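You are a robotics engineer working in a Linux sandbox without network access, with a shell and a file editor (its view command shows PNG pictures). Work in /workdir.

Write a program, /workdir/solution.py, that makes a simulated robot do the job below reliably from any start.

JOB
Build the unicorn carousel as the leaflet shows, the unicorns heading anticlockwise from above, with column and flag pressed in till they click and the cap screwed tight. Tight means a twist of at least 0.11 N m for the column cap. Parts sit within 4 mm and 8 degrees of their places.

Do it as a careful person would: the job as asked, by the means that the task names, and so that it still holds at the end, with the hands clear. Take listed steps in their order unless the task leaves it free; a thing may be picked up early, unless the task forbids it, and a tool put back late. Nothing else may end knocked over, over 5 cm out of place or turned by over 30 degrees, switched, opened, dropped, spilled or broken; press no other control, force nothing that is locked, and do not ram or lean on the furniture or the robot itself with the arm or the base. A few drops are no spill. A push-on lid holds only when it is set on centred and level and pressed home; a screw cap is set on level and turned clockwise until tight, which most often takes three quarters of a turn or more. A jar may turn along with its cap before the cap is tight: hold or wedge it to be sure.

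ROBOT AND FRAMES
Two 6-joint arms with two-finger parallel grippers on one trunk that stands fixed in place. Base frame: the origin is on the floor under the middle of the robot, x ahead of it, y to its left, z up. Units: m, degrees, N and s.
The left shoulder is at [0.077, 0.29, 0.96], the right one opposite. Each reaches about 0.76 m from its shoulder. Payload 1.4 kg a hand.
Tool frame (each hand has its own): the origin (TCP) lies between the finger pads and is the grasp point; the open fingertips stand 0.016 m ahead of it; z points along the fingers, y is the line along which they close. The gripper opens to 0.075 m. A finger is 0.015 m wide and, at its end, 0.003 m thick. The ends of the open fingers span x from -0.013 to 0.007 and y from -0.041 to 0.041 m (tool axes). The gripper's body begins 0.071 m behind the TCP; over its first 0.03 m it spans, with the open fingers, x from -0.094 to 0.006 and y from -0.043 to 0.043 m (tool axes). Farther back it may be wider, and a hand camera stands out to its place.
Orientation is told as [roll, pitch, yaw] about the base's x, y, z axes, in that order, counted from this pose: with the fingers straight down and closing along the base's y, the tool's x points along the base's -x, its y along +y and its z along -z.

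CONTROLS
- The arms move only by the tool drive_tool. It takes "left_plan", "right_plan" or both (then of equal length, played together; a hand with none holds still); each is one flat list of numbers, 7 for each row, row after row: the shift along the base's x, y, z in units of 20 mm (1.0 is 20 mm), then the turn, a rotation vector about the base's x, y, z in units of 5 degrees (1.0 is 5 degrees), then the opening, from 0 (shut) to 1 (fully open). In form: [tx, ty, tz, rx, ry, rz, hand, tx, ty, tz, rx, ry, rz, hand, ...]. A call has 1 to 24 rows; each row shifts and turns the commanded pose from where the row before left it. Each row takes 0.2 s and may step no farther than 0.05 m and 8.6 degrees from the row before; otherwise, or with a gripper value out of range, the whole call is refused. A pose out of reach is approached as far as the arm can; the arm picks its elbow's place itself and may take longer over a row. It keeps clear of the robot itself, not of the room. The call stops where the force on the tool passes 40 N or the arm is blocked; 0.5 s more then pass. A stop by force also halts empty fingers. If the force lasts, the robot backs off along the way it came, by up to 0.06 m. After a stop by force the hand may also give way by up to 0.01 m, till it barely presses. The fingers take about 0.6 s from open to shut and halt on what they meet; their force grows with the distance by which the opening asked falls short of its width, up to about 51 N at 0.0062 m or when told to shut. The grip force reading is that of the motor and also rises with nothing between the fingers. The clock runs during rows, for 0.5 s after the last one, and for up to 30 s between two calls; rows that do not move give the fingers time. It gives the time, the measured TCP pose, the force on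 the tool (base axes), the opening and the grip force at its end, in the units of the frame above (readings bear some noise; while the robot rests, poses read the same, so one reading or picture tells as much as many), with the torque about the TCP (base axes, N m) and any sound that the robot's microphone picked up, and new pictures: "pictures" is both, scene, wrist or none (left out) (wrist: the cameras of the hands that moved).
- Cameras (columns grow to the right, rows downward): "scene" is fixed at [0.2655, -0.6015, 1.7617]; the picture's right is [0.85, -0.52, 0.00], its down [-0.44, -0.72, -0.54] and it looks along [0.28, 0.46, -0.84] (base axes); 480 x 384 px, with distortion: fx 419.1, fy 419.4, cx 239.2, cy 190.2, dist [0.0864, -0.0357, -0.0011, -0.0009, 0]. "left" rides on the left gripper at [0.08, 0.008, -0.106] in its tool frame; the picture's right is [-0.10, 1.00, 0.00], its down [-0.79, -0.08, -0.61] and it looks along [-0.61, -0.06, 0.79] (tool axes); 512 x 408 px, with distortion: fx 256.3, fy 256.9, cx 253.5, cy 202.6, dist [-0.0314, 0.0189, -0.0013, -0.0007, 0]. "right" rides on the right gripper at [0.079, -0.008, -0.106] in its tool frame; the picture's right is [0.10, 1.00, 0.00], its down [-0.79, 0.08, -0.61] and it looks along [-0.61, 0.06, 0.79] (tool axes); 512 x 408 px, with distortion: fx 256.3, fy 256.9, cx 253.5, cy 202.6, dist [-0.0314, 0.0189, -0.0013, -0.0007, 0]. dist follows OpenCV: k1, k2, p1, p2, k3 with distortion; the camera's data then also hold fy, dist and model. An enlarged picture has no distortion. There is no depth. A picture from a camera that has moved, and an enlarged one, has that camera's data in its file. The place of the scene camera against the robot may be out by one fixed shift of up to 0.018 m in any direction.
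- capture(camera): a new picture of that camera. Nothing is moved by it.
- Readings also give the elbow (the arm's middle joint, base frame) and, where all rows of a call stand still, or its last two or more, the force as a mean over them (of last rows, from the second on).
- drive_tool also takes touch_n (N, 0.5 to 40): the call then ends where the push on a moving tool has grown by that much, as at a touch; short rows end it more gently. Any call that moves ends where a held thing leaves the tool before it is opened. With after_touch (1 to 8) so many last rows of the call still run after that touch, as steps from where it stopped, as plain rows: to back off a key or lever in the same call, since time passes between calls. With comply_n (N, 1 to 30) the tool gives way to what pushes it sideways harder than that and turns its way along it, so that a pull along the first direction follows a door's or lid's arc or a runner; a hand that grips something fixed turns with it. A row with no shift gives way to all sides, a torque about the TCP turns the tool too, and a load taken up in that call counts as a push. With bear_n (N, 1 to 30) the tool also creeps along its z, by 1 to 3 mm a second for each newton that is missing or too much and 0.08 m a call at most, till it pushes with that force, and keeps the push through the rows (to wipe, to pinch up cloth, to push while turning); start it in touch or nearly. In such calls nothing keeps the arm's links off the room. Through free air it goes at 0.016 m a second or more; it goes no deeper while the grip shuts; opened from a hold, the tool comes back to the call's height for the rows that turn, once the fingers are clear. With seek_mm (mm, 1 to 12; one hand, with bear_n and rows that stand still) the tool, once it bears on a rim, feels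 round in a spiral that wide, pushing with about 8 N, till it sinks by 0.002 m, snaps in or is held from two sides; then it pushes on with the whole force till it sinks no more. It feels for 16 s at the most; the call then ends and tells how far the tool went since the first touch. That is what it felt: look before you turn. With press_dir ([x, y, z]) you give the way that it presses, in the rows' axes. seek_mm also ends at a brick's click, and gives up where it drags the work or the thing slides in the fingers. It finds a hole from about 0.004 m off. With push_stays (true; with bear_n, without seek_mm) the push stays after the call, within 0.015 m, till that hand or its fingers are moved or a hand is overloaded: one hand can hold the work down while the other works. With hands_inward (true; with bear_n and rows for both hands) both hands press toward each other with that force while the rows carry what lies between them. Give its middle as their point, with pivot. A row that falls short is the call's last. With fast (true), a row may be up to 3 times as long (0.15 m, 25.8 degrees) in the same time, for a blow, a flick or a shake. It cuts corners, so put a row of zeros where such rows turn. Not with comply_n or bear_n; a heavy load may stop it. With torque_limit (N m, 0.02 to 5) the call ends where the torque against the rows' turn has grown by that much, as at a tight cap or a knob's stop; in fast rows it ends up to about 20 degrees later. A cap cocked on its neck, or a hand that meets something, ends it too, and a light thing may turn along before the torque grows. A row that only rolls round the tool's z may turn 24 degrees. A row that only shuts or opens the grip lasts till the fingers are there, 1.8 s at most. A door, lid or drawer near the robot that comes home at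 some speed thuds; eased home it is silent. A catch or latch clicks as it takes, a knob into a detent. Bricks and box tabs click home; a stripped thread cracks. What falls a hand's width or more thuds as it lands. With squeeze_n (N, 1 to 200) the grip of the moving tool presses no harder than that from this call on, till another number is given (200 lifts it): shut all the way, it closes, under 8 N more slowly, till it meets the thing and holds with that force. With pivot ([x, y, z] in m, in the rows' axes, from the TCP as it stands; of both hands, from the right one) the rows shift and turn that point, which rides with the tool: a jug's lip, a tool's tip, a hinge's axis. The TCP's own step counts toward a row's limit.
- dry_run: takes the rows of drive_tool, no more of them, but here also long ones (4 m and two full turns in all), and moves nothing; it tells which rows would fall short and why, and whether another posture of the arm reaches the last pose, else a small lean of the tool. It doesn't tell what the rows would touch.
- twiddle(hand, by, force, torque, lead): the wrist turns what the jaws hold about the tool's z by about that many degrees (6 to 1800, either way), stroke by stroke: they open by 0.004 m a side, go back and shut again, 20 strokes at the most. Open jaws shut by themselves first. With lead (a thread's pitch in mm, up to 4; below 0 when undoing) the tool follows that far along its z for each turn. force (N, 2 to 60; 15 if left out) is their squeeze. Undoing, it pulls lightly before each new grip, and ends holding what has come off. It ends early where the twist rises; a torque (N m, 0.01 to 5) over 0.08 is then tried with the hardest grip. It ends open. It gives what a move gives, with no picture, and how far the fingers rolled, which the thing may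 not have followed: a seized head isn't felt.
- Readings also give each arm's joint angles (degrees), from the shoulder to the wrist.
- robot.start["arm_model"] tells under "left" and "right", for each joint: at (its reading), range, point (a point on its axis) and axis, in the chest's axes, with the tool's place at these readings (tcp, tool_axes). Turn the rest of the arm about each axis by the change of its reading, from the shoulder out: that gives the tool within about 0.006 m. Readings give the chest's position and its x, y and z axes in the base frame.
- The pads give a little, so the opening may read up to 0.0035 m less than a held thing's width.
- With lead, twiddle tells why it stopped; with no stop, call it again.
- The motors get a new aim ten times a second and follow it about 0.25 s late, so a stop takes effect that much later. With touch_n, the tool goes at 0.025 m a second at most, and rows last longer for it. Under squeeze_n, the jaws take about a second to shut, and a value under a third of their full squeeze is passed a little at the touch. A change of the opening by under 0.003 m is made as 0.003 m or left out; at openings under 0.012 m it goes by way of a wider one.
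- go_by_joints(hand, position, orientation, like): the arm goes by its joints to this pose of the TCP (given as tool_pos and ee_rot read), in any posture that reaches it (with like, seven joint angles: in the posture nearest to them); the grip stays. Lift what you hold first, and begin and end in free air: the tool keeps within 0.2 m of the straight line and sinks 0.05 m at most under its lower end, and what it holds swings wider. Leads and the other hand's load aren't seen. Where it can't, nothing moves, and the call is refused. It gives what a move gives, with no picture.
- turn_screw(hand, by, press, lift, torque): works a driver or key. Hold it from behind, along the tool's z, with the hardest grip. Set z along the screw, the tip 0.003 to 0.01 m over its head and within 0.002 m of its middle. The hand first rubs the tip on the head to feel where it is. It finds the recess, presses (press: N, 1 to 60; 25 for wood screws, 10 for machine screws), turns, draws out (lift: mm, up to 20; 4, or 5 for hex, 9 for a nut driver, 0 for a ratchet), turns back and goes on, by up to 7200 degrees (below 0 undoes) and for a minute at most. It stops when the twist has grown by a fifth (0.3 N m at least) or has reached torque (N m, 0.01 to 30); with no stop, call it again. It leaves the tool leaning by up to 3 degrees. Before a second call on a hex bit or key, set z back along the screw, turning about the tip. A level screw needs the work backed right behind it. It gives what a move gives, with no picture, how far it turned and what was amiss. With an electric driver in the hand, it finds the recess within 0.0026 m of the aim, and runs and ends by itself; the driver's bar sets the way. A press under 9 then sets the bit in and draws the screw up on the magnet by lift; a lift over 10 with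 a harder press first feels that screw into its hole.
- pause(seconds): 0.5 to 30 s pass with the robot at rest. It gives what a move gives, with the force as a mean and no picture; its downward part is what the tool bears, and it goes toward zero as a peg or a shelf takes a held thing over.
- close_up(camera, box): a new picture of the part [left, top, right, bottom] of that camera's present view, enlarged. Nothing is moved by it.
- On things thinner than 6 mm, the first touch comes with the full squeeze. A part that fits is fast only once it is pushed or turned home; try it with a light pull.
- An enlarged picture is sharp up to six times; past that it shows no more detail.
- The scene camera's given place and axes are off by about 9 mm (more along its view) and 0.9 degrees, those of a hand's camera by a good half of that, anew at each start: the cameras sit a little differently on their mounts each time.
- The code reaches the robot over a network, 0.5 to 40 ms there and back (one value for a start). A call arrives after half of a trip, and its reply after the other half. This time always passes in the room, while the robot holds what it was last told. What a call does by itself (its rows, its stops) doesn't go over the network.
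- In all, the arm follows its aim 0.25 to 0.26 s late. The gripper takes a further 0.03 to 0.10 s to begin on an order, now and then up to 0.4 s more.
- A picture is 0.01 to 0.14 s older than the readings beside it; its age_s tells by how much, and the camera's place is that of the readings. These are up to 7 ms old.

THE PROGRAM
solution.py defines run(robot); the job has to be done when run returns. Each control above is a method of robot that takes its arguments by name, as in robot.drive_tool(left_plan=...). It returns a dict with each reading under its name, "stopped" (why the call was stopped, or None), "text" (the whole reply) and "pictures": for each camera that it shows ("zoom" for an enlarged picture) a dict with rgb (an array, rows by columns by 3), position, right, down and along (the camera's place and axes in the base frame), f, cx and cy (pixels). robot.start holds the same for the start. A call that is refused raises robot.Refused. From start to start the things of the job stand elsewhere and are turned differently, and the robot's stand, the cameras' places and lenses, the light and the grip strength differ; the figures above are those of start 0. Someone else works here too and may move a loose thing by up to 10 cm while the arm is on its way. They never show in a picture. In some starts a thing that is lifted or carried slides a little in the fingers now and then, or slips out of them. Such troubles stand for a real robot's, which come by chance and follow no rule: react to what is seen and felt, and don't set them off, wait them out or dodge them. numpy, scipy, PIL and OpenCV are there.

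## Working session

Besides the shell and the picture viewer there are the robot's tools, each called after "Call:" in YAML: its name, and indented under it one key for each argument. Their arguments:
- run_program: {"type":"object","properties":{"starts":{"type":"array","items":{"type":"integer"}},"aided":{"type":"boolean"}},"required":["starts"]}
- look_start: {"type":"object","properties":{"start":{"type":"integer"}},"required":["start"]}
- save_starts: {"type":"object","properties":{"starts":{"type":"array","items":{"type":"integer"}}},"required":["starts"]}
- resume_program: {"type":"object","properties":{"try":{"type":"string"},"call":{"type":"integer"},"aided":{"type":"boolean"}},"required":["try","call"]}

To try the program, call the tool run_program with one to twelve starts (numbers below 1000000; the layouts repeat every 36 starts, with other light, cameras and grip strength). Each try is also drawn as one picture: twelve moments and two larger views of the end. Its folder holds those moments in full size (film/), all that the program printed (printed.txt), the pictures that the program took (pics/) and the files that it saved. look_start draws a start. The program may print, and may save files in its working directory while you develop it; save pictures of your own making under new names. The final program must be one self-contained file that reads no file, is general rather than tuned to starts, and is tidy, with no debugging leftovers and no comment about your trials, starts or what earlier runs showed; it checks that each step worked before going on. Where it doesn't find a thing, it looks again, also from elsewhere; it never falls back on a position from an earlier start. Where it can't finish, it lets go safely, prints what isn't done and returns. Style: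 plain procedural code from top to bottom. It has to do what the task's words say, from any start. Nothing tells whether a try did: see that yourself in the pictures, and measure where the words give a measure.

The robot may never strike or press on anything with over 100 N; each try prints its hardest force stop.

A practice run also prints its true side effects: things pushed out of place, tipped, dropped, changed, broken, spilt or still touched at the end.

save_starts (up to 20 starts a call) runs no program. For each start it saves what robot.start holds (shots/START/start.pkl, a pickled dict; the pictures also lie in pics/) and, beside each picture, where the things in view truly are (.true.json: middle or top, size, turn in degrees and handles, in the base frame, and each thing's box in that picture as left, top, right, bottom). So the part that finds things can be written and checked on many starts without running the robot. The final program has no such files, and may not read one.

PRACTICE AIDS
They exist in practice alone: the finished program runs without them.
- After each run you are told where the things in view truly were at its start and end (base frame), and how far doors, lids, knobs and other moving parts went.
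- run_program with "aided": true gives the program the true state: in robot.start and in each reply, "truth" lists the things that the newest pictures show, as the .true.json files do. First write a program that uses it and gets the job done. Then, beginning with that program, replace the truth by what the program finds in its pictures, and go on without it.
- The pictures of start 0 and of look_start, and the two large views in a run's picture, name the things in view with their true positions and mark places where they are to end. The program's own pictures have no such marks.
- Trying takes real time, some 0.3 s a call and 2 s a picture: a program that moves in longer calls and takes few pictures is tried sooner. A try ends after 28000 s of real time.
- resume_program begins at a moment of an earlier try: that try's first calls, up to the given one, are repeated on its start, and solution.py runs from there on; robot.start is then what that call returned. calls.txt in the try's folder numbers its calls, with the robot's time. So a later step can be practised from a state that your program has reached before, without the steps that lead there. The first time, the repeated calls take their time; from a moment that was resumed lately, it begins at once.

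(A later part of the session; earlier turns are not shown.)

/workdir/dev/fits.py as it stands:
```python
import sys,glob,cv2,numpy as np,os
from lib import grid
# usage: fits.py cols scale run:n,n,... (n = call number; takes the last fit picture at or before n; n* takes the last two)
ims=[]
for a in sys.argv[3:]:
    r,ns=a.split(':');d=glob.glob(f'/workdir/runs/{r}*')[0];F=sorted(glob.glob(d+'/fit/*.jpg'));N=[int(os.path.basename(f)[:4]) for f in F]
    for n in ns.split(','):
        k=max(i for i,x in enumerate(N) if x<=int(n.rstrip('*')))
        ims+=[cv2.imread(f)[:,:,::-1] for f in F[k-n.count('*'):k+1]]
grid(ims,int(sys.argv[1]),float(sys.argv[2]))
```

View /tmp/a.png

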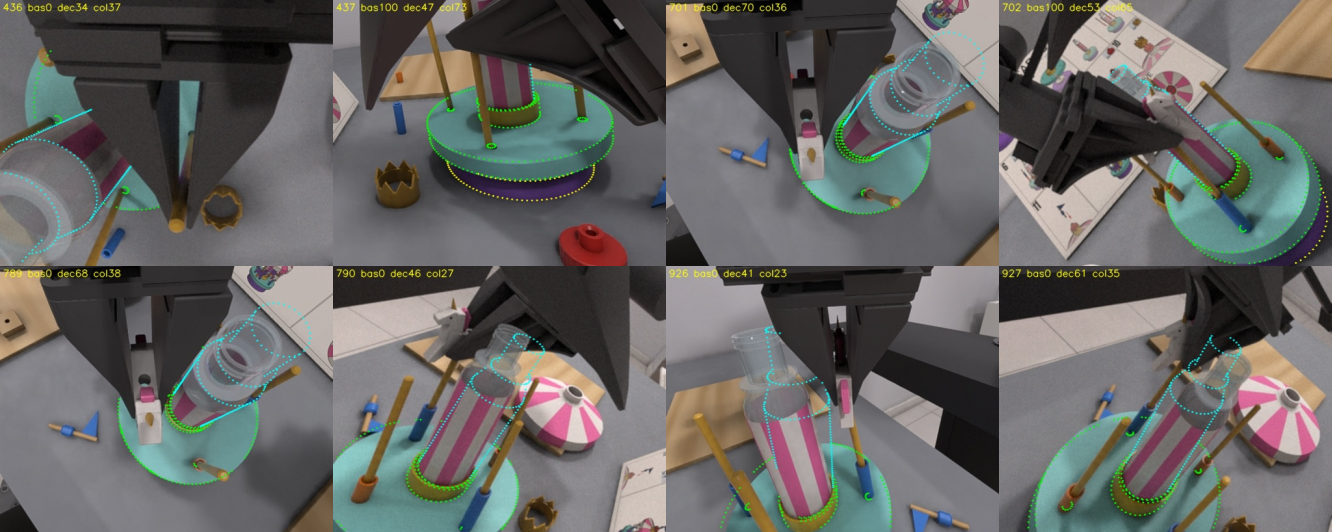

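```bash
cd /workdir; ./lg 063_start6 'axle\|gap' 150 659 745 | head -90
```

```text
[659|1259]   spin found 2 [360. 354. 317. 107.]
[659|1259] look short straw [0.87 0.88] [31 32] [-0.3 -0.3  0.4][-0.07  0.01 -0.  ]
[659|1259]   poles 0.73[-3.  -2.2] 0.73[ 1.9 -3.1] 0.76[-0.2 -0.1] 0.22[ 3.  -3.4]
[659|1259] ON share 0.75 colours 0.77 of 0.68 [-0.3 -0.3  0.4][-0.07  0.01 -0.  ]
[659|1259] saved w11
[659|1259] saved s07
[659|1259] choose white unicorn 4.7 0.0
[659|1259] PUT white unicorn real 671
[659|1259] plan white unicorn left 4.7
[664|1283] take white unicorn left share 0.65 colours 0.90 [0.4 0.8 1.8][0.63 0.02 0.12]
[667|1290]   width 11.8 14.6 [-0.8 -0.9  0.2][-0.14 -0.01  0.06]
[670|1303] watch seen 0.92 0.97 across 0.95 [-294.8   31.   166.4]
[670|1303] left [-30.31  23.9   92.18  64.07  21.25 -93.02]
[672|1303] look white unicorn [0.77 0.65] [145  92] [0.9 1.6 0.5][-0.27 -0.15  0.71]
[672|1303]   poles 0.80[-0.  -0.2] 0.61[3.3 1.1] 0.75[-0.2 -0.2] 0.55[ 1.4 -3.1]
[672|1303] aim 0 [ -8.8  -0.8 -25.8][-0.23 -0.51  0.05]
[678|1318]   settled [ 0.7  0.8 -1.5][ 0.8  -0.25  2.09]
[680|1318] look white unicorn [0.67 0.58] [148  92] [-0.3 -0.1  0. ][ 0.07  0.34 -0.19]
[680|1318]   poles 0.84[-0.7 -4.3] 0.45[3.4 3.1] 0.79[-1.7 -0.4] 0.61[ 1.8 -2.9]
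[680|1318] aim 1 [-6.1  1.5 -3.4][-0.95 -3.05  1.18]
[686|1332]   settled [ 0.2  0.1 -1.6][ 0.07 -0.51 -0.27]
[688|1332] look white unicorn [0.62 0.68] [142  88] [-0.   0.1  0.2][ 0.13 -0.14 -0.21]
[688|1332]   poles 0.85[-0.2 -6. ] 0.56[3.1 3.9] 0.78[-2.7 -0.7] 0.41[-1.6  2.6]
[688|1332] aim 2 [-0.8 -0.7 -2.3][ 0.48 -1.2  -1.55]
[693|1344]   settled [-0.3  0.5 -1.7][-0.13  0.58  0.98]
[695|1344]   spin found 4 [185. 183. 181.  46.]
[695|1344] look white unicorn [0.58 0.66] [144  88] [ 0.  -0.1  0.2][-0.11  0.    0.03]
[695|1344]   poles 0.84[ 0.2 -6.3] 0.49[2.2 4.8] 0.75[-3.  -0.8] 0.44[-1.2  2.6]
[695|1344] aim 3 [ 0.5 -1.1 -2.7][ 0.33  0.35 -0.92]
[700|1357]   settled [ 0.2  0.6 -1.5][ 0.6  -0.09 -0.32]
[702|1357] MISHAP the carousel is not as it was
[709|1376]   poles 0.78[0.6 2.6] 0.57[-0.6  3.1] 0.81[3.  1.9] 0.74[-0.1 -3.4]
[714|1398] watch seen 0.92 0.97 across 0.85 [  96.5 -263.9  178.1]
[714|1398] left [-30.03  27.4   88.43  67.22  19.54 -86.58]
[716|1398] look white unicorn [0.71 0.63] [160  91] [-0.3  0.5 -0.4][ 0.63  0.6  -0.57]
[716|1398]   poles 0.83[0.6 2.6] 0.55[-3.8  2.4] 0.84[2.7 2.5] 0.53[-1.5 -4. ]
[716|1398] aim 0 [  2.2 -12.  -16.8][-2.66 -1.06  1.05]
[718|1404]   settled [ 0.2 -0.3  0.4][ 0.27 -0.06  2.06]
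[720|1404]   spin found 2 [295. 292. 271. 113.]
[720|1404] look white unicorn [0.66 0.64] [146  80] [ 0.6 -0.1 -0. ][-0.13 -0.58  0.67]
[720|1404]   poles 0.91[ 0.6 -3.1] 0.70[-3.2  2.3] 0.81[-3.6  1.2] 0.50[-4.5 -1.8]
[720|1404] aim 1 [-7.   3.3 -1.4][-0.49 -2.43  0.85]
[726|1418]   settled [-0.6 -0.7  0.4][0.45 0.49 1.88]
[728|1418] look white unicorn [0.67 0.68] [142  81] [ 0.  -0.1 -0.1][-0.32  0.01  0.04]
[728|1418]   poles 0.84[-0.1 -1.5] 0.67[0.  4.8] 0.79[-1.1  0.7] 0.65[-4.1 -2.2]
[728|1418] aim 2 [-5.6 -1.5  1.5][0.93 2.19 1.32]
[732|1428]   settled [-0.3 -0.3  1. ][ 0.29  0.17 -0.5 ]
[734|1428]   spin found -3 [365. 355. 319.  65.]
[734|1428] look white unicorn [0.65 0.54] [140  84] [ 0.   0.2 -0.4][ 0.38 -0.24 -0.27]
[734|1428]   poles 0.88[ 0.3 -2.2] 0.62[0.5 5.2] 0.82[-1.5  0.5] 0.68[-4.2 -2. ]
[734|1428] aim 3 [-5.1 -0.3  1. ][-0.4  -0.71 -0.46]
[739|1440]   settled [0.1 0.1 0.8][-0.21 -0.06  2.73]
[741|1440]   spin found 3 [344. 337. 320.  73.]
[741|1440] look white unicorn [0.59 0.71] [142  86] [-0.1  0.1  0.3][ 0.07  0.08 -0.29]
[741|1440]   poles 0.85[-0.3 -0.1] 0.65[-3.3  2.4] 0.82[-0.1  0.2] 0.68[-3.6 -2.9]
[741|1440] aim 4 [16.6 -1.7  1.6][0.95 2.23 3.53]
[744|1448]   settled [-0.1  0.4  0.5][0.41 0.33 1.16]
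```

```bash
cd /workdir; ./py fits.py 3 0.9 063_start6:671,679,687,672,680,688; ./lg 063_start6 'look\|poles\|gap' 150 672 700
```

```text
[672|1303]   axle 0.76 0.85 [345 298] base [ 0.3 -0.3 -0.2][ 0.02  0.05 -0.  ] cam [ 0.1  0.2 -2.2][-0.23 -0.06  0.05]
[672|1303] aim 0 [ -8.8  -0.8 -25.8][-0.23 -0.51  0.05]
[678|1318]   settled [ 0.7  0.8 -1.5][ 0.8  -0.25  2.09]
[680|1318]   axle 0.65 0.86 [360 288] base [ 0.3 -0.3  1.4][-0.3  -0.54  0.  ] cam [2.  0.2 0.5][-0.17  0.32  0.11]
[680|1318] aim 1 [-6.1  1.5 -3.4][-0.95 -3.05  1.18]
[686|1332]   settled [ 0.2  0.1 -1.6][ 0.07 -0.51 -0.27]
[688|1332]   axle 0.58 0.65 [368 299] base [0.4 0.6 1.8][-0.25 -0.53 -0.  ] cam [ 1.9 -0.3  0.6][0.04 0.16 0.01]
[688|1332]   axle 0.53 0.41 [383 311] base [-0.3  1.1  3.7][-0.07  0.12  0.  ] cam [-2.9  0.5  1.6][ 0.29  0.48 -0.01]
[688|1332]   axle 0.61 0.65 [367 300] base [0.4 0.7 2.5][-0.24 -0.58 -0.  ] cam [ 1.7 -0.1  0.9][-0.02  0.12  0.04]
[688|1332] aim 2 [-0.8 -0.7 -2.3][ 0.48 -1.2  -1.55]
[693|1344]   settled [-0.3  0.5 -1.7][-0.13  0.58  0.98]
[695|1344]   axle 0.59 0.63 [386 292] base [-0.1 -0.9  1.5][-0.22 -0.55 -0.  ] cam [1.8 0.2 0.4][-0.25  0.23  0.09]
[695|1344]   axle 0.48 0.46 [391 320] base [-0.7 -0.6  3.7][-0.08  0.04 -0.  ] cam [-2.3  0.5  1.2][0.06 0.59 0.03]
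[695|1344]   axle 0.54 0.61 [396 289] base [-0.2 -0.8  2.3][-0.22 -0.43  0.  ] cam [1.3 0.2 1.1][-0.22  0.17  0.08]
[695|1344]   axle 0.49 0.43 [395 324] base [-0.8 -0.6  3.5][-0.07  0.06 -0.  ] cam [-2.4  0.4  1.2][ 0.19  0.59 -0.03]
[695|1344]   axle 0.54 0.61 [396 317] base [-0.1 -0.7  1.4][-0.09 -0.59 -0.01] cam [ 1.3 -0.5  0.8][-0.07  0.21  0.04]
[695|1344]   spin found 4 [185. 183. 181.  46.]
[695|1344] aim 3 [ 0.5 -1.1 -2.7][ 0.33  0.35 -0.92]
[700|1357]   settled [ 0.2  0.6 -1.5][ 0.6  -0.09 -0.32]
```

View /tmp/a.png

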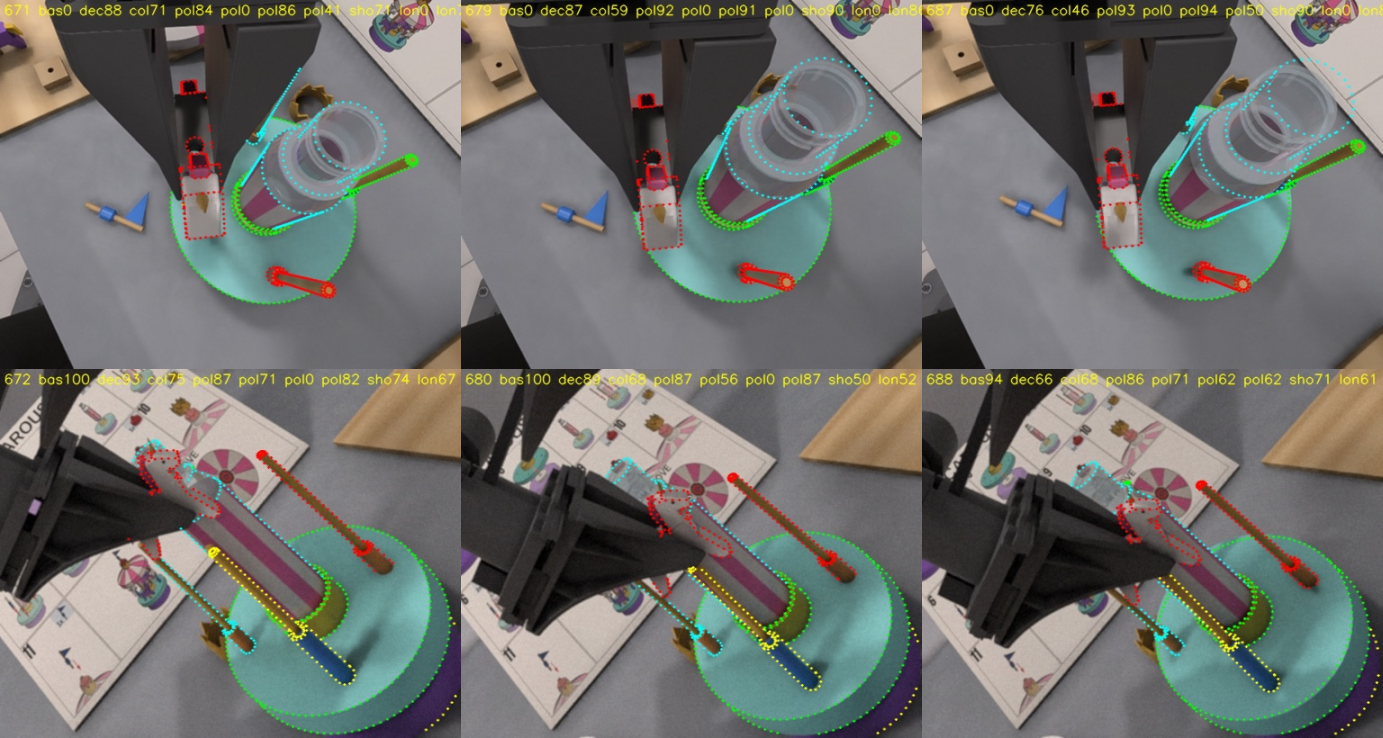

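```bash
cd /workdir; ./lg 063_start6 'xxx' 130 745 1530 | grep "plan\|MISHAP\|engage\|watch\|left \[\|right \[" | head -70
```

```text
[749|1452] engage [ 2.88 -0.01 -0.79]
[759|1464] engage [3.49 5.27 2.65]
[772|1480] engage [3.31 4.58 2.66]
[790|1505] MISHAP the carousel is not as it was
[806|1552] plan white unicorn left 1.3
[816|1578] watch seen 0.88 0.97 across 0.86 [ 104.4 -244.9  187.7]
[816|1578] left [-36.68  24.75  85.27  68.97  28.66  86.14]
[833|1603] engage [-0.55 -0.58 -1.03]
[836|1606] engage [-0.25 -0.36 -1.35]
[839|1610] engage [-0.4  -2.13 -2.33]
[855|1632] engage [-1.72 -1.23 -1.15]
[858|1636] engage [-1.56 -1.32 -1.26]
[861|1640] engage [-1.5  -1.96 -1.57]
[892|1685] engage [ 0.07 -1.82 -1.46]
[895|1688] engage [-0.31 -1.9  -1.65]
[898|1691] engage [ 0.31 -2.1  -1.71]
[927|1736] MISHAP the carousel is not as it was
[948|1792] plan white unicorn left 1.0
[962|1833] watch seen 0.92 0.95 across 0.82 [ 111.7 -249.   178.2]
[962|1833] left [-31.95  23.77  90.    65.09  43.53  87.69]
[987|1868] engage [ 0.44 -0.8  -0.27]
[990|1871] engage [ 0.83 -1.67 -2.18]
[993|1874] engage [ 0.49 -2.17 -2.06]
[1009|1893] engage [ 0.47 -1.62 -1.75]
[1012|1896] engage [ 0.33 -1.79 -2.4 ]
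[1015|1900] engage [ 0.83 -2.01 -2.43]
[1046|1945] engage [ 1.85 -2.9  -1.35]
[1084|2005] engage [ 0.6  -2.   -1.77]
[1087|2009] engage [ 1.13 -1.72 -2.05]
[1090|2012] engage [ 0.99 -1.87 -2.1 ]
[1093|2015] MISHAP the white unicorn does not go on
[1104|2051] watch seen 0.92 1.00 across 0.75 [-255.6  -77.6  129. ]
[1104|2051] left [-32.93  17.52  98.17  53.52  42.37  76.31]
[1113|2062] engage [ 0.03 -0.38 -1.16]
[1116|2066] engage [ 0.58 -0.25 -1.03]
[1119|2070] engage [ 0.74 -0.65 -1.41]
[1139|2102] engage [-0.27 -1.16 -0.45]
[1142|2106] engage [-0.53 -1.21 -0.98]
[1145|2110] engage [-0.72 -1.2  -0.11]
[1180|2164] engage [ 0.38 -2.7  -0.54]
[1195|2183] engage [-0.72 -0.25 -0.08]
[1198|2187] engage [-0.58 -0.63 -0.7 ]
[1201|2189] MISHAP the white unicorn does not go on
[1218|2237] plan white unicorn left 0.6
[1230|2268] watch seen 0.92 1.00 across 0.90 [-222.8  -97.3  136. ]
[1230|2268] left [-35.21   7.5  115.74  23.13  37.87  41.75]
[1239|2278] engage [ 0.28 -0.86 -0.33]
[1242|2281] engage [ 0.47 -0.73 -0.29]
[1251|2291] engage [-0.24 -0.5  -0.05]
[1254|2295] engage [-0.16 -0.52 -0.69]
[1270|2318] engage [-0.19 -0.88 -0.13]
[1273|2322] engage [-0.65 -0.89 -0.22]
[1283|2334] engage [-0.53 -1.67 -0.1 ]
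[1286|2337] engage [-0.87 -1.61  0.05]
[1289|2340] MISHAP the white unicorn does not go on
[1306|2390] plan white unicorn left 0.6
[1319|2426] watch seen 0.92 0.95 across 0.99 [-278.9   48.6   75.6]
[1319|2426] left [-36.93   9.39 109.64  31.05  32.37  43.03]
[1332|2442] engage [ 1.84  7.82 -1.08]
[1340|2449] engage [ 1.11  6.21 -0.72]
[1353|2468] engage [ 1.25  7.79 -1.23]
[1364|2482] engage [ 1.19  6.64 -0.89]
[1367|2485] MISHAP the white unicorn does not go on
[1379|2522] watch seen 0.92 1.00 across 0.96 [-213.6  -58.2   77.2]
[1379|2522] left [-38.22   7.87 109.79  32.79  28.28  42.54]
[1395|2544] engage [-0.56 -1.21 -0.44]
[1398|2547] engage [-0.79 -1.29 -0.58]
[1407|2557] engage [ 0.35  0.68 -0.21]
[1410|2560] engage [ 0.03  0.38 -0.48]
[1420|2572] engage [-0.98  6.9  -0.77]
```

```bash
cd /workdir; ./lg 063_start1 'xxx' 130 446 1000 | grep "plan\|MISHAP\|engage\|watch\|left \[\|right \[\|seat\|ON\|choose" | head -90
```

```text
[448|807] ON share 0.74 colours 0.44 of 0.48 [-0.1 -0.3  3.1][ 1.06 -0.44 -0.47]
[448|807] choose pole 0.2 0.0
[448|807] plan pole right 0.2
[460|842] watch seen 1.00 1.00 across 0.98 [-184.1  189.6  133.1]
[460|842] right [ 29.54  33.38 112.59 -25.72  -2.13  -0.52]
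[469|849] engage [-1.37  0.59  0.05]
[472|851] engage [-1.04  0.29 -0.34]
[481|858] engage [ 0.17 -0.05 -1.71]
[484|860] engage [-0.09  0.36 -4.27]
[487|863] seat 0.8 [ 0.03  0.39 -0.67]
[491|867] ON share 0.89 colours 0.92 of 0.96 [ 0.2 -0.1  0.5][-0.79 -0.03 -0.  ]
[491|867] choose pole 0.3 0.0
[491|867] plan pole right 0.2
[503|898] watch seen 1.00 1.00 across 1.00 [-150.2  187.8  141.6]
[503|898] right [ 37.33  40.14 101.57 -25.83   5.11   3.14]
[518|914] engage [-1.19 -0.71 -0.92]
[521|917] engage [-1.09 -0.74 -0.95]
[524|919] engage [ 0.89 -1.6  -0.77]
[542|942] engage [-1.08 -0.2  -1.45]
[545|944] engage [-0.97 -0.21 -1.47]
[548|947] engage [ 3.02 -2.29 -1.53]
[561|959] engage [-1.48  0.12 -1.66]
[564|961] engage [-1.4   0.14 -1.65]
[567|964] engage [ 2.38 -2.77 -1.41]
[591|996] engage [-1.44 -0.08 -1.55]
[594|998] engage [-1.43 -0.14 -1.62]
[597|1001] engage [ 1.44 -1.48 -1.4 ]
[600|1004] MISHAP the pole does not go on
[611|1037] watch seen 1.00 1.00 across 0.99 [-150.7  191.8  136.9]
[611|1037] right [ 38.84  41.65  98.22 -23.9    9.98   5.87]
[626|1053] engage [-0.23  0.25 -0.8 ]
[629|1056] engage [-0.15  0.06 -0.52]
[656|1094] engage [-0.29 -0.31 -3.53]
[659|1096] seat 0.8 [ 0.21 -0.45  0.11]
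[663|1101] ON share 0.93 colours 0.96 of 0.77 [ 1.1 -0.1  0.9][-1.42 -0.93  1.23]
[663|1101] choose pole 0.5 0.0
[663|1101] plan pole right 0.3
[673|1129] watch seen 1.00 1.00 across 0.95 [-261.    91.6  160. ]
[673|1129] right [ 19.82  48.07  85.98 -11.96 -25.4  -14.26]
[695|1157] engage [-1.06  0.9  -0.93]
[698|1160] engage [-1.23  1.01 -1.37]
[701|1163] engage [ 1.1  -1.55 -1.58]
[711|1173] engage [ 0.51  0.03 -0.96]
[714|1176] engage [ 0.6   0.07 -1.29]
[717|1178] engage [ 0.5  -3.51 -1.28]
[736|1204] engage [-1.4   1.55 -1.6 ]
[739|1207] engage [-1.38  1.59 -1.57]
[742|1210] engage [ 0.63 -0.7  -1.42]
[753|1222] engage [-1.68  2.13 -1.61]
[756|1225] MISHAP the pole does not go on
[765|1253] watch seen 1.00 1.00 across 0.89 [-282.4   48.7  162.2]
[765|1253] right [ 20.58  48.96  81.82  -6.19 -25.68 -15.85]
[784|1279] engage [-1.03  0.84 -0.09]
[787|1282] engage [-0.6   0.24 -0.75]
[800|1298] engage [-0.19 -0.54 -1.01]
[803|1301] engage [-0.2   0.11 -4.54]
[806|1303] seat 0.8 [-0.06 -0.38  0.08]
[810|1308] ON share 0.91 colours 0.96 of 0.90 [ 0.6 -0.1  1.6][ 1.01 -1.64 -2.86]
[810|1308] choose pole 2.4 51.0
[821|1341] plan pole right 0.6
[833|1374] watch seen 1.00 1.00 across 0.93 [-99.3 213.9 124.6]
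[833|1374] right [44.84 52.58 75.16 -2.86 39.43 23.7 ]
[870|1426] engage [-0.06  0.64 -0.21]
[873|1429] engage [-0.32  0.26 -1.67]
[876|1432] engage [ 3.3   0.65 -1.78]
[889|1448] engage [-0.7   0.39  1.77]
[892|1451] engage [-0.67  0.05 -0.51]
[901|1459] engage [ 0.12 -0.18  2.43]
[904|1462] engage [0.52 0.25 1.64]
[936|1509] engage [-0.05 -1.45 -1.94]
[939|1512] engage [-0.08 -1.5  -1.98]
[942|1515] engage [ 2.8   1.06 -1.81]
[945|1517] MISHAP the pole does not go on
[954|1550] watch seen 1.00 1.00 across 0.91 [-100.5  214.4  114.3]
[954|1550] right [44.16 54.66 66.93  7.29 38.34 27.6 ]
[965|1562] engage [-0.68 -0.1  -0.46]
[968|1565] engage [-0.44 -0.33 -3.01]
[971|1568] seat 0.8 [-0.27  0.29  0.65]
[975|1572] ON share 0.64 colours 0.62 of 0.52 [ 0.6 -0.2  1.6][ 0.23 -2.13  0.06]
[975|1572] choose short straw 0.8 0.0
[975|1572] plan short straw left 0.8
[988|1609] watch seen 0.92 0.97 across 1.00 [-110.1 -239.8  154.8]
[988|1609] left [-34.88  31.34  85.56  17.31  -7.6   -8.3 ]
```

```bash
cd /workdir; ./lg 063_start1 'axle\|poles' 130 503 600 | head -75
```

```text
[503|898] watch seen 1.00 1.00 across 1.00 [-150.2  187.8  141.6]
[503|898] right [ 37.33  40.14 101.57 -25.83   5.11   3.14]
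[505|898] look pole [1.   0.65] [40 52] [-3.3 -1.2 -1.2][-0.39  0.43 -0.  ]
[505|898] aim 0 [ -0.4   3.7 -13.3][0.4  0.11 0.  ]
[510|909]   settled [ 0.2  0.1 -1. ][ 0.07 -0.08 -0.03]
[512|909] look pole [1.   0.57] [40 51] [ 0.8  0.6 -0.1][ 0.77 -1.18 -0.  ]
[512|909] aim 1 [-2.7  1.6 -1.3][-0.93  1.22  0.  ]
[513|912]   settled [0.  0.5 0.4][-0.52  0.85 -1.19]
[515|912] look pole [0.97 0.58] [40 50] [0.2 0.1 0.2][-0.2   0.11 -0.  ]
[515|912] aim 2 [-0.1  0.8  0.3][-0.17  0.71  0.01]
[516|914] plunge -1.2 [ 0.    0.32  0.    0.03 -0.   -0.07] [-3.7  -2.6   2.9   0.04 -0.03 -0.04]
[518|914] look pole [1.   0.65] [33 49] [-0.1 -0.1 -0. ][-0.16  0.19 -0.  ]
[518|914] engage [-1.19 -0.71 -0.92]
[519|917] plunge -1.9 [ 0.    0.09  0.    0.   -0.   -0.  ] [-1.8  -2.9   3.5   0.01  0.06 -0.06]
[521|917] look pole [1.   0.74] [33 46] [0. 0. 0.][ 0.12 -0.14  0.  ]
[521|917] engage [-1.09 -0.74 -0.95]
[522|919] lower 0.0 6.6 [4.5 1.1 6.7][ 0.71 -0.84 -0.22] [-4.5  -4.3   3.2   0.02  0.08 -0.02]
[524|919] look pole [1.   0.62] [33 45] [0.2 0.2 0. ][ 0.85 -1.08  0.02]
[524|919] engage [ 0.89 -1.6  -0.77]
[527|921] look pole [1.   0.59] [34 46] [-0.1 -0.1 -0. ][-0.35  0.52 -0.01]
[527|921] aim 0 [0.8 2.5 2.4][0.05 1.4  0.02]
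[532|932]   settled [0.1 0.2 0.6][-0.96  1.4   0.42]
[534|932] look pole [0.97 0.69] [40 48] [ 0.2  0.1 -0.2][ 0.42 -0.51  0.  ]
[534|932] aim 1 [-0.6  0.   0.2][-1.44  1.98  0.01]
[537|939]   settled [-0.4 -0.2 -0.9][-0.84  0.93  0.11]
[539|939] look pole [1.   0.51] [41 47] [0.3 0.2 0.2][ 0.01 -0.14 -0.  ]
[539|939] aim 2 [-0.6 -0.2 -0.9][-0.82  0.97  0.  ]
[540|942] plunge -1.9 [ 0.    0.42  0.    0.27 -0.    0.  ] [-3.6  -2.2   3.1   0.02  0.02 -0.01]
[542|942] look pole [1.  0.6] [34 42] [0.4 0.3 0. ][ 0.47 -0.66 -0.  ]
[542|942] engage [-1.08 -0.2  -1.45]
[543|944] plunge -1.8 [ 0.    0.04  0.    0.   -0.04  0.  ] [-3.8  -2.2   2.9  -0.02  0.03  0.  ]
[545|944] look pole [1.   0.55] [34 42] [0.1 0.1 0. ][ 0.07 -0.12 -0.  ]
[545|944] engage [-0.97 -0.21 -1.47]
[546|947] lower 0.0 6.1 [4.7 1.2 6.1][ 0.62 -0.83 -0.24] [-4.1  -4.5   1.4   0.1  -0.03  0.03]
[548|947] look pole [0.97 0.61] [34 44] [-0.6 -0.5  0. ][-1.32  1.75 -0.01]
[548|947] engage [ 3.02 -2.29 -1.53]
[551|949] look pole [0.98 0.51] [41 51] [-0.1 -0.  -0. ][ 0.22 -0.29  0.  ]
[551|949] aim 0 [-3.1  0.5  0.5][ 1.32 -1.09 -0.  ]
[553|954]   settled [-0.1 -0.1 -0.9][ 0.26 -0.79 -0.13]
[555|954] look pole [1.   0.43] [41 49] [0.4 0.3 1.3][ 0.19 -0.2  -0.  ]
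[555|954] aim 1 [-0.5 -0.5 -1.9][ 0.09 -0.66  0.  ]
[556|956]   settled [ 0.2  0.1 -1. ][ 0.25 -0.87  0.01]
[558|956] look pole [1.  0.5] [41 46] [0.  0.1 0. ][ 0.42 -0.51 -0.  ]
[558|956] aim 2 [ 0.  -0.2 -1.3][-0.23 -0.32  0.  ]
[559|959] plunge -2.1 [ 0.    0.58  0.    0.01 -0.    0.  ] [-2.5  -1.4   2.9   0.01  0.05 -0.02]
[561|959] look pole [1.   0.53] [34 45] [ 0.1 -0.  -0. ][-0.24  0.16  0.  ]
[561|959] engage [-1.48  0.12 -1.66]
[562|961] plunge -2.0 [ 0.    0.03  0.    0.02 -0.    0.  ] [-2.4  -2.1   2.9  -0.01  0.03 -0.03]
[564|961] look pole [1.   0.56] [34 45] [ 0.1  0.1 -0. ][ 0.  0. -0.]
[564|961] engage [-1.4   0.14 -1.65]
[565|964] lower 0.0 6.0 [ 4.4 -0.1  6. ][ 0.53 -0.75 -0.37] [ 1.2  -0.9   1.9  -0.01  0.14  0.05]
[567|964] look pole [1.  0.5] [34 44] [-0.1 -0.1 -0. ][0.05 0.07 0.  ]
[567|964] engage [ 2.38 -2.77 -1.41]
[570|966] look pole [1.   0.47] [41 47] [0. 0. 0.][ 0.39 -0.51  0.  ]
[570|966] aim 0 [-1.5  2.2 -3.1][-0.14  0.97  0.01]
[572|971]   settled [ 0.5  0.3 -1.2][-0.43  0.52 -0.53]
[574|971] look pole [0.98 0.44] [41 48] [0.2 0.2 0.4][-0.12  0.1  -0.  ]
[574|971] aim 1 [ 0.3  0.2 -1.8][-0.26  0.28  0.  ]
[579|982]   settled [-0.2 -0.  -2.4][-0.31  0.35  0.04]
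[581|982] look pole [1.   0.49] [41 47] [0. 0. 0.][-0.01  0.03  0.  ]
[581|982] aim 2 [ 0.1  0.2 -2.2][-0.32  0.29  0.  ]
[586|993]   settled [ 0.4  0.4 -1. ][-0.24  0.19  0.01]
[588|993] look pole [1.   0.46] [41 46] [ 0.  0. -0.][ 0.13 -0.19 -0.  ]
[588|993] aim 3 [-0.2  0.1 -1.8][-0.42  0.44  0.  ]
[589|996] plunge -1.9 [ 0.    0.61  0.   -0.   -0.    0.  ] [-5.   -2.3   3.6  -0.05  0.07 -0.01]
[591|996] look pole [1.   0.64] [34 45] [ 0.  0. -0.][-0.38  0.5   0.  ]
[591|996] engage [-1.44 -0.08 -1.55]
[592|998] plunge -2.2 [ 0.    0.08  0.   -0.06 -0.    0.  ] [-2.9  -2.9   3.6  -0.05  0.07 -0.02]
[594|998] look pole [1.   0.47] [34 45] [-0. -0.  0.][-0.04  0.09  0.  ]
[594|998] engage [-1.43 -0.14 -1.62]
[595|1001] lower 0.0 6.2 [3.6 0.8 6.2][ 0.52 -0.96 -0.17] [1.2  0.   4.1  0.   0.13 0.06]
[597|1001] look pole [1.  0.5] [34 44] [-0.2 -0.1 -0. ][-0.14  0.15 -0.  ]
[597|1001] engage [ 1.44 -1.48 -1.4 ]
[600|1004] look pole [0.98 0.48] [41 52] [-0.4 -0.3  0.1][-1.02  1.44 -0.02]
[600|1004] MISHAP the pole does not go on
```

```bash
cd /workdir; ./lg 063_start6 'axle\|spin\|in hand' 140 1230 1275 | head -48; ./py fits.py 2 1.2 063_start6:1253,1254,1272,1273
```

```text
[1230|2268] watch seen 0.92 1.00 across 0.90 [-222.8  -97.3  136. ]
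[1230|2268] left [-35.21   7.5  115.74  23.13  37.87  41.75]
[1232|2268] look white unicorn [0.62 0.5 ] [ 81 125] [-2.9 -3.1 -0.1][-2.66  3.87 -0.73]
[1232|2268]   poles 0.76[-3.2  0.3] 0.78[-0.3 -0.2] 0.73[-0.6  1.7] 0.77[ 2.9 -0.2]
[1232|2268] aim 0 [ -1.9  -0.1 -23.2][ 2.06 -4.09  0.39]
[1234|2274]   settled [ 0.4  0.1 -0.3][0.08 0.36 1.32]
[1236|2274] look white unicorn [0.57 0.47] [ 83 117] [ 0.3 -0.2  0.2][-0.49  0.   -0.24]
[1236|2274]   poles 0.76[-3.1 -0.3] 0.88[-0.3 -0.2] 0.76[-1.7  3.2] 0.72[ 3.  -0.1]
[1236|2274] aim 1 [ 0.6  0.5 -0.8][0.62 0.18 1.51]
[1237|2278] plunge -2.0 [ 0.    0.85  0.   -0.01  0.41  0.  ] [-3.2   1.4   1.8   0.07  0.07  0.06]
[1239|2278] look white unicorn [0.61 0.51] [ 82 117] [ 0.3 -1.   0.2][-0.92 -0.87  0.28]
[1239|2278]   poles 0.73[-3.1 -4. ] 0.84[-3.4  0.6] 0.75[-4.4  1.9] 0.71[1.9 3.8]
[1239|2278] engage [ 0.28 -0.86 -0.33]
[1240|2281] plunge -1.0 [ 0.    0.41 -0.05 -0.39  0.88  0.19] [-3.8   2.6   2.7   0.02  0.07  0.03]
[1242|2281] look white unicorn [0.63 0.53] [ 82 118] [ 0.1 -0.3 -0. ][-0.11  0.06  0.03]
[1242|2281]   poles 0.76[-3.1 -4.1] 0.80[-3.4  1.5] 0.78[-4.2  1.5] 0.72[2.1 3.9]
[1242|2281] engage [ 0.47 -0.73 -0.29]
[1245|2284] look white unicorn [0.59 0.59] [ 82 116] [-0.1  0.9 -0. ][ 0.46 -0.06 -0.1 ]
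[1245|2284]   poles 0.66[-2.4 -3.2] 0.87[0.7 0.2] 0.73[-1.5  3. ] 0.70[2.5 2.6]
[1245|2284] aim 0 [ 2.6  2.3 -0.1][ 1.24 -0.65  1.9 ]
[1246|2288]   settled [-0.4  0.4  0.9][0.52 0.21 1.59]
[1248|2288] look white unicorn [0.67 0.45] [ 82 120] [ 0.  -0.2 -0. ][-0.01 -0.08  0.04]
[1248|2288]   poles 0.73[-2.6 -2.6] 0.86[-0.1 -0.4] 0.79[-2.1  3.7] 0.68[2.6 1.9]
[1248|2288] aim 1 [0.4 0.6 0.9][0.43 0.12 1.94]
[1249|2291] plunge -2.2 [ 0.02  0.54  0.   -0.07 -0.19 -0.38] [-2.9   1.    2.5   0.    0.04 -0.01]
[1251|2291] look white unicorn [0.67 0.51] [ 82 120] [ 0.1 -0.8  0.1][-0.28 -0.07 -0.06]
[1251|2291]   poles 0.75[-3.1 -3.9] 0.82[-4.2  0.3] 0.79[-3.5  2.1] 0.72[1.9 3.6]
[1251|2291] engage [-0.24 -0.5  -0.05]
[1252|2295] plunge -1.4 [ 0.    0.48 -0.08 -0.73  0.   -0.02] [-4.1   2.1   2.9   0.05 -0.01  0.01]
[1254|2295] look white unicorn [0.67 0.51] [ 82 119] [ 0.1  0.7 -0.2][-0.02  0.02  0.06]
[1254|2295]   poles 0.76[-2.8 -4.6] 0.77[-5.7  1. ] 0.79[-3.4 -0.1] 0.83[1.4 4.4]
[1254|2295] engage [-0.16 -0.52 -0.69]
[1257|2299] look white unicorn [0.69 0.5 ] [ 84 118] [-0.   0.4  0.2][0.15 0.12 0.09]
[1257|2299]   poles 0.72[-2.7 -3.8] 0.77[-0.6 -1.1] 0.77[-2.   3.1] 0.64[1.  1.5]
[1257|2299] aim 0 [2.8 0.9 2.3][ 0.53 -0.96  2.28]
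[1262|2311]   settled [-0.3 -0.5  0.8][0.45 0.23 2.62]
[1264|2311] look white unicorn [0.62 0.49] [ 85 119] [ 0.1 -0.1 -0. ][-0.19 -0.04  0.06]
[1264|2311]   poles 0.74[-2.5 -3.4] 0.84[-0.3 -0.4] 0.79[-1.7  2.8] 0.82[1.5 2.1]
[1264|2311] aim 1 [-1.2 -0.9  0.6][0.34 0.39 2.31]
[1265|2315]   settled [-0.1 -0.2  0.2][0.62 0.06 2.41]
[1267|2315] look white unicorn [0.64 0.54] [ 85 116] [ 0.  -0.1  0.1][ 0.06 -0.18  0.08]
[1267|2315]   poles 0.77[-2.5 -2.9] 0.87[-0.3 -0.1] 0.79[-1.1  2.1] 0.79[1.7 2.5]
[1267|2315] aim 2 [-0.1 -0.4  0.1][0.56 0.21 1.97]
[1268|2318] plunge -1.3 [ 0.02  0.66 -0.01 -0.03  0.59 -0.48] [-2.4   2.2   1.9   0.09  0.    0.03]
[1270|2318] look white unicorn [0.64 0.53] [ 83 118] [-0.  -0.6 -0.1][-0.33  0.03 -0.16]
[1270|2318]   poles 0.75[-3.1 -3.8] 0.87[-2.2  0.1] 0.77[-2.6  3.1] 0.70[1.5 3.2]
[1270|2318] engage [-0.19 -0.88 -0.13]
[1271|2322] plunge -1.6 [ 0.03  0.43  0.   -0.31  0.62 -0.09] [-4.6   1.3   2.8   0.   -0.01  0.03]
```

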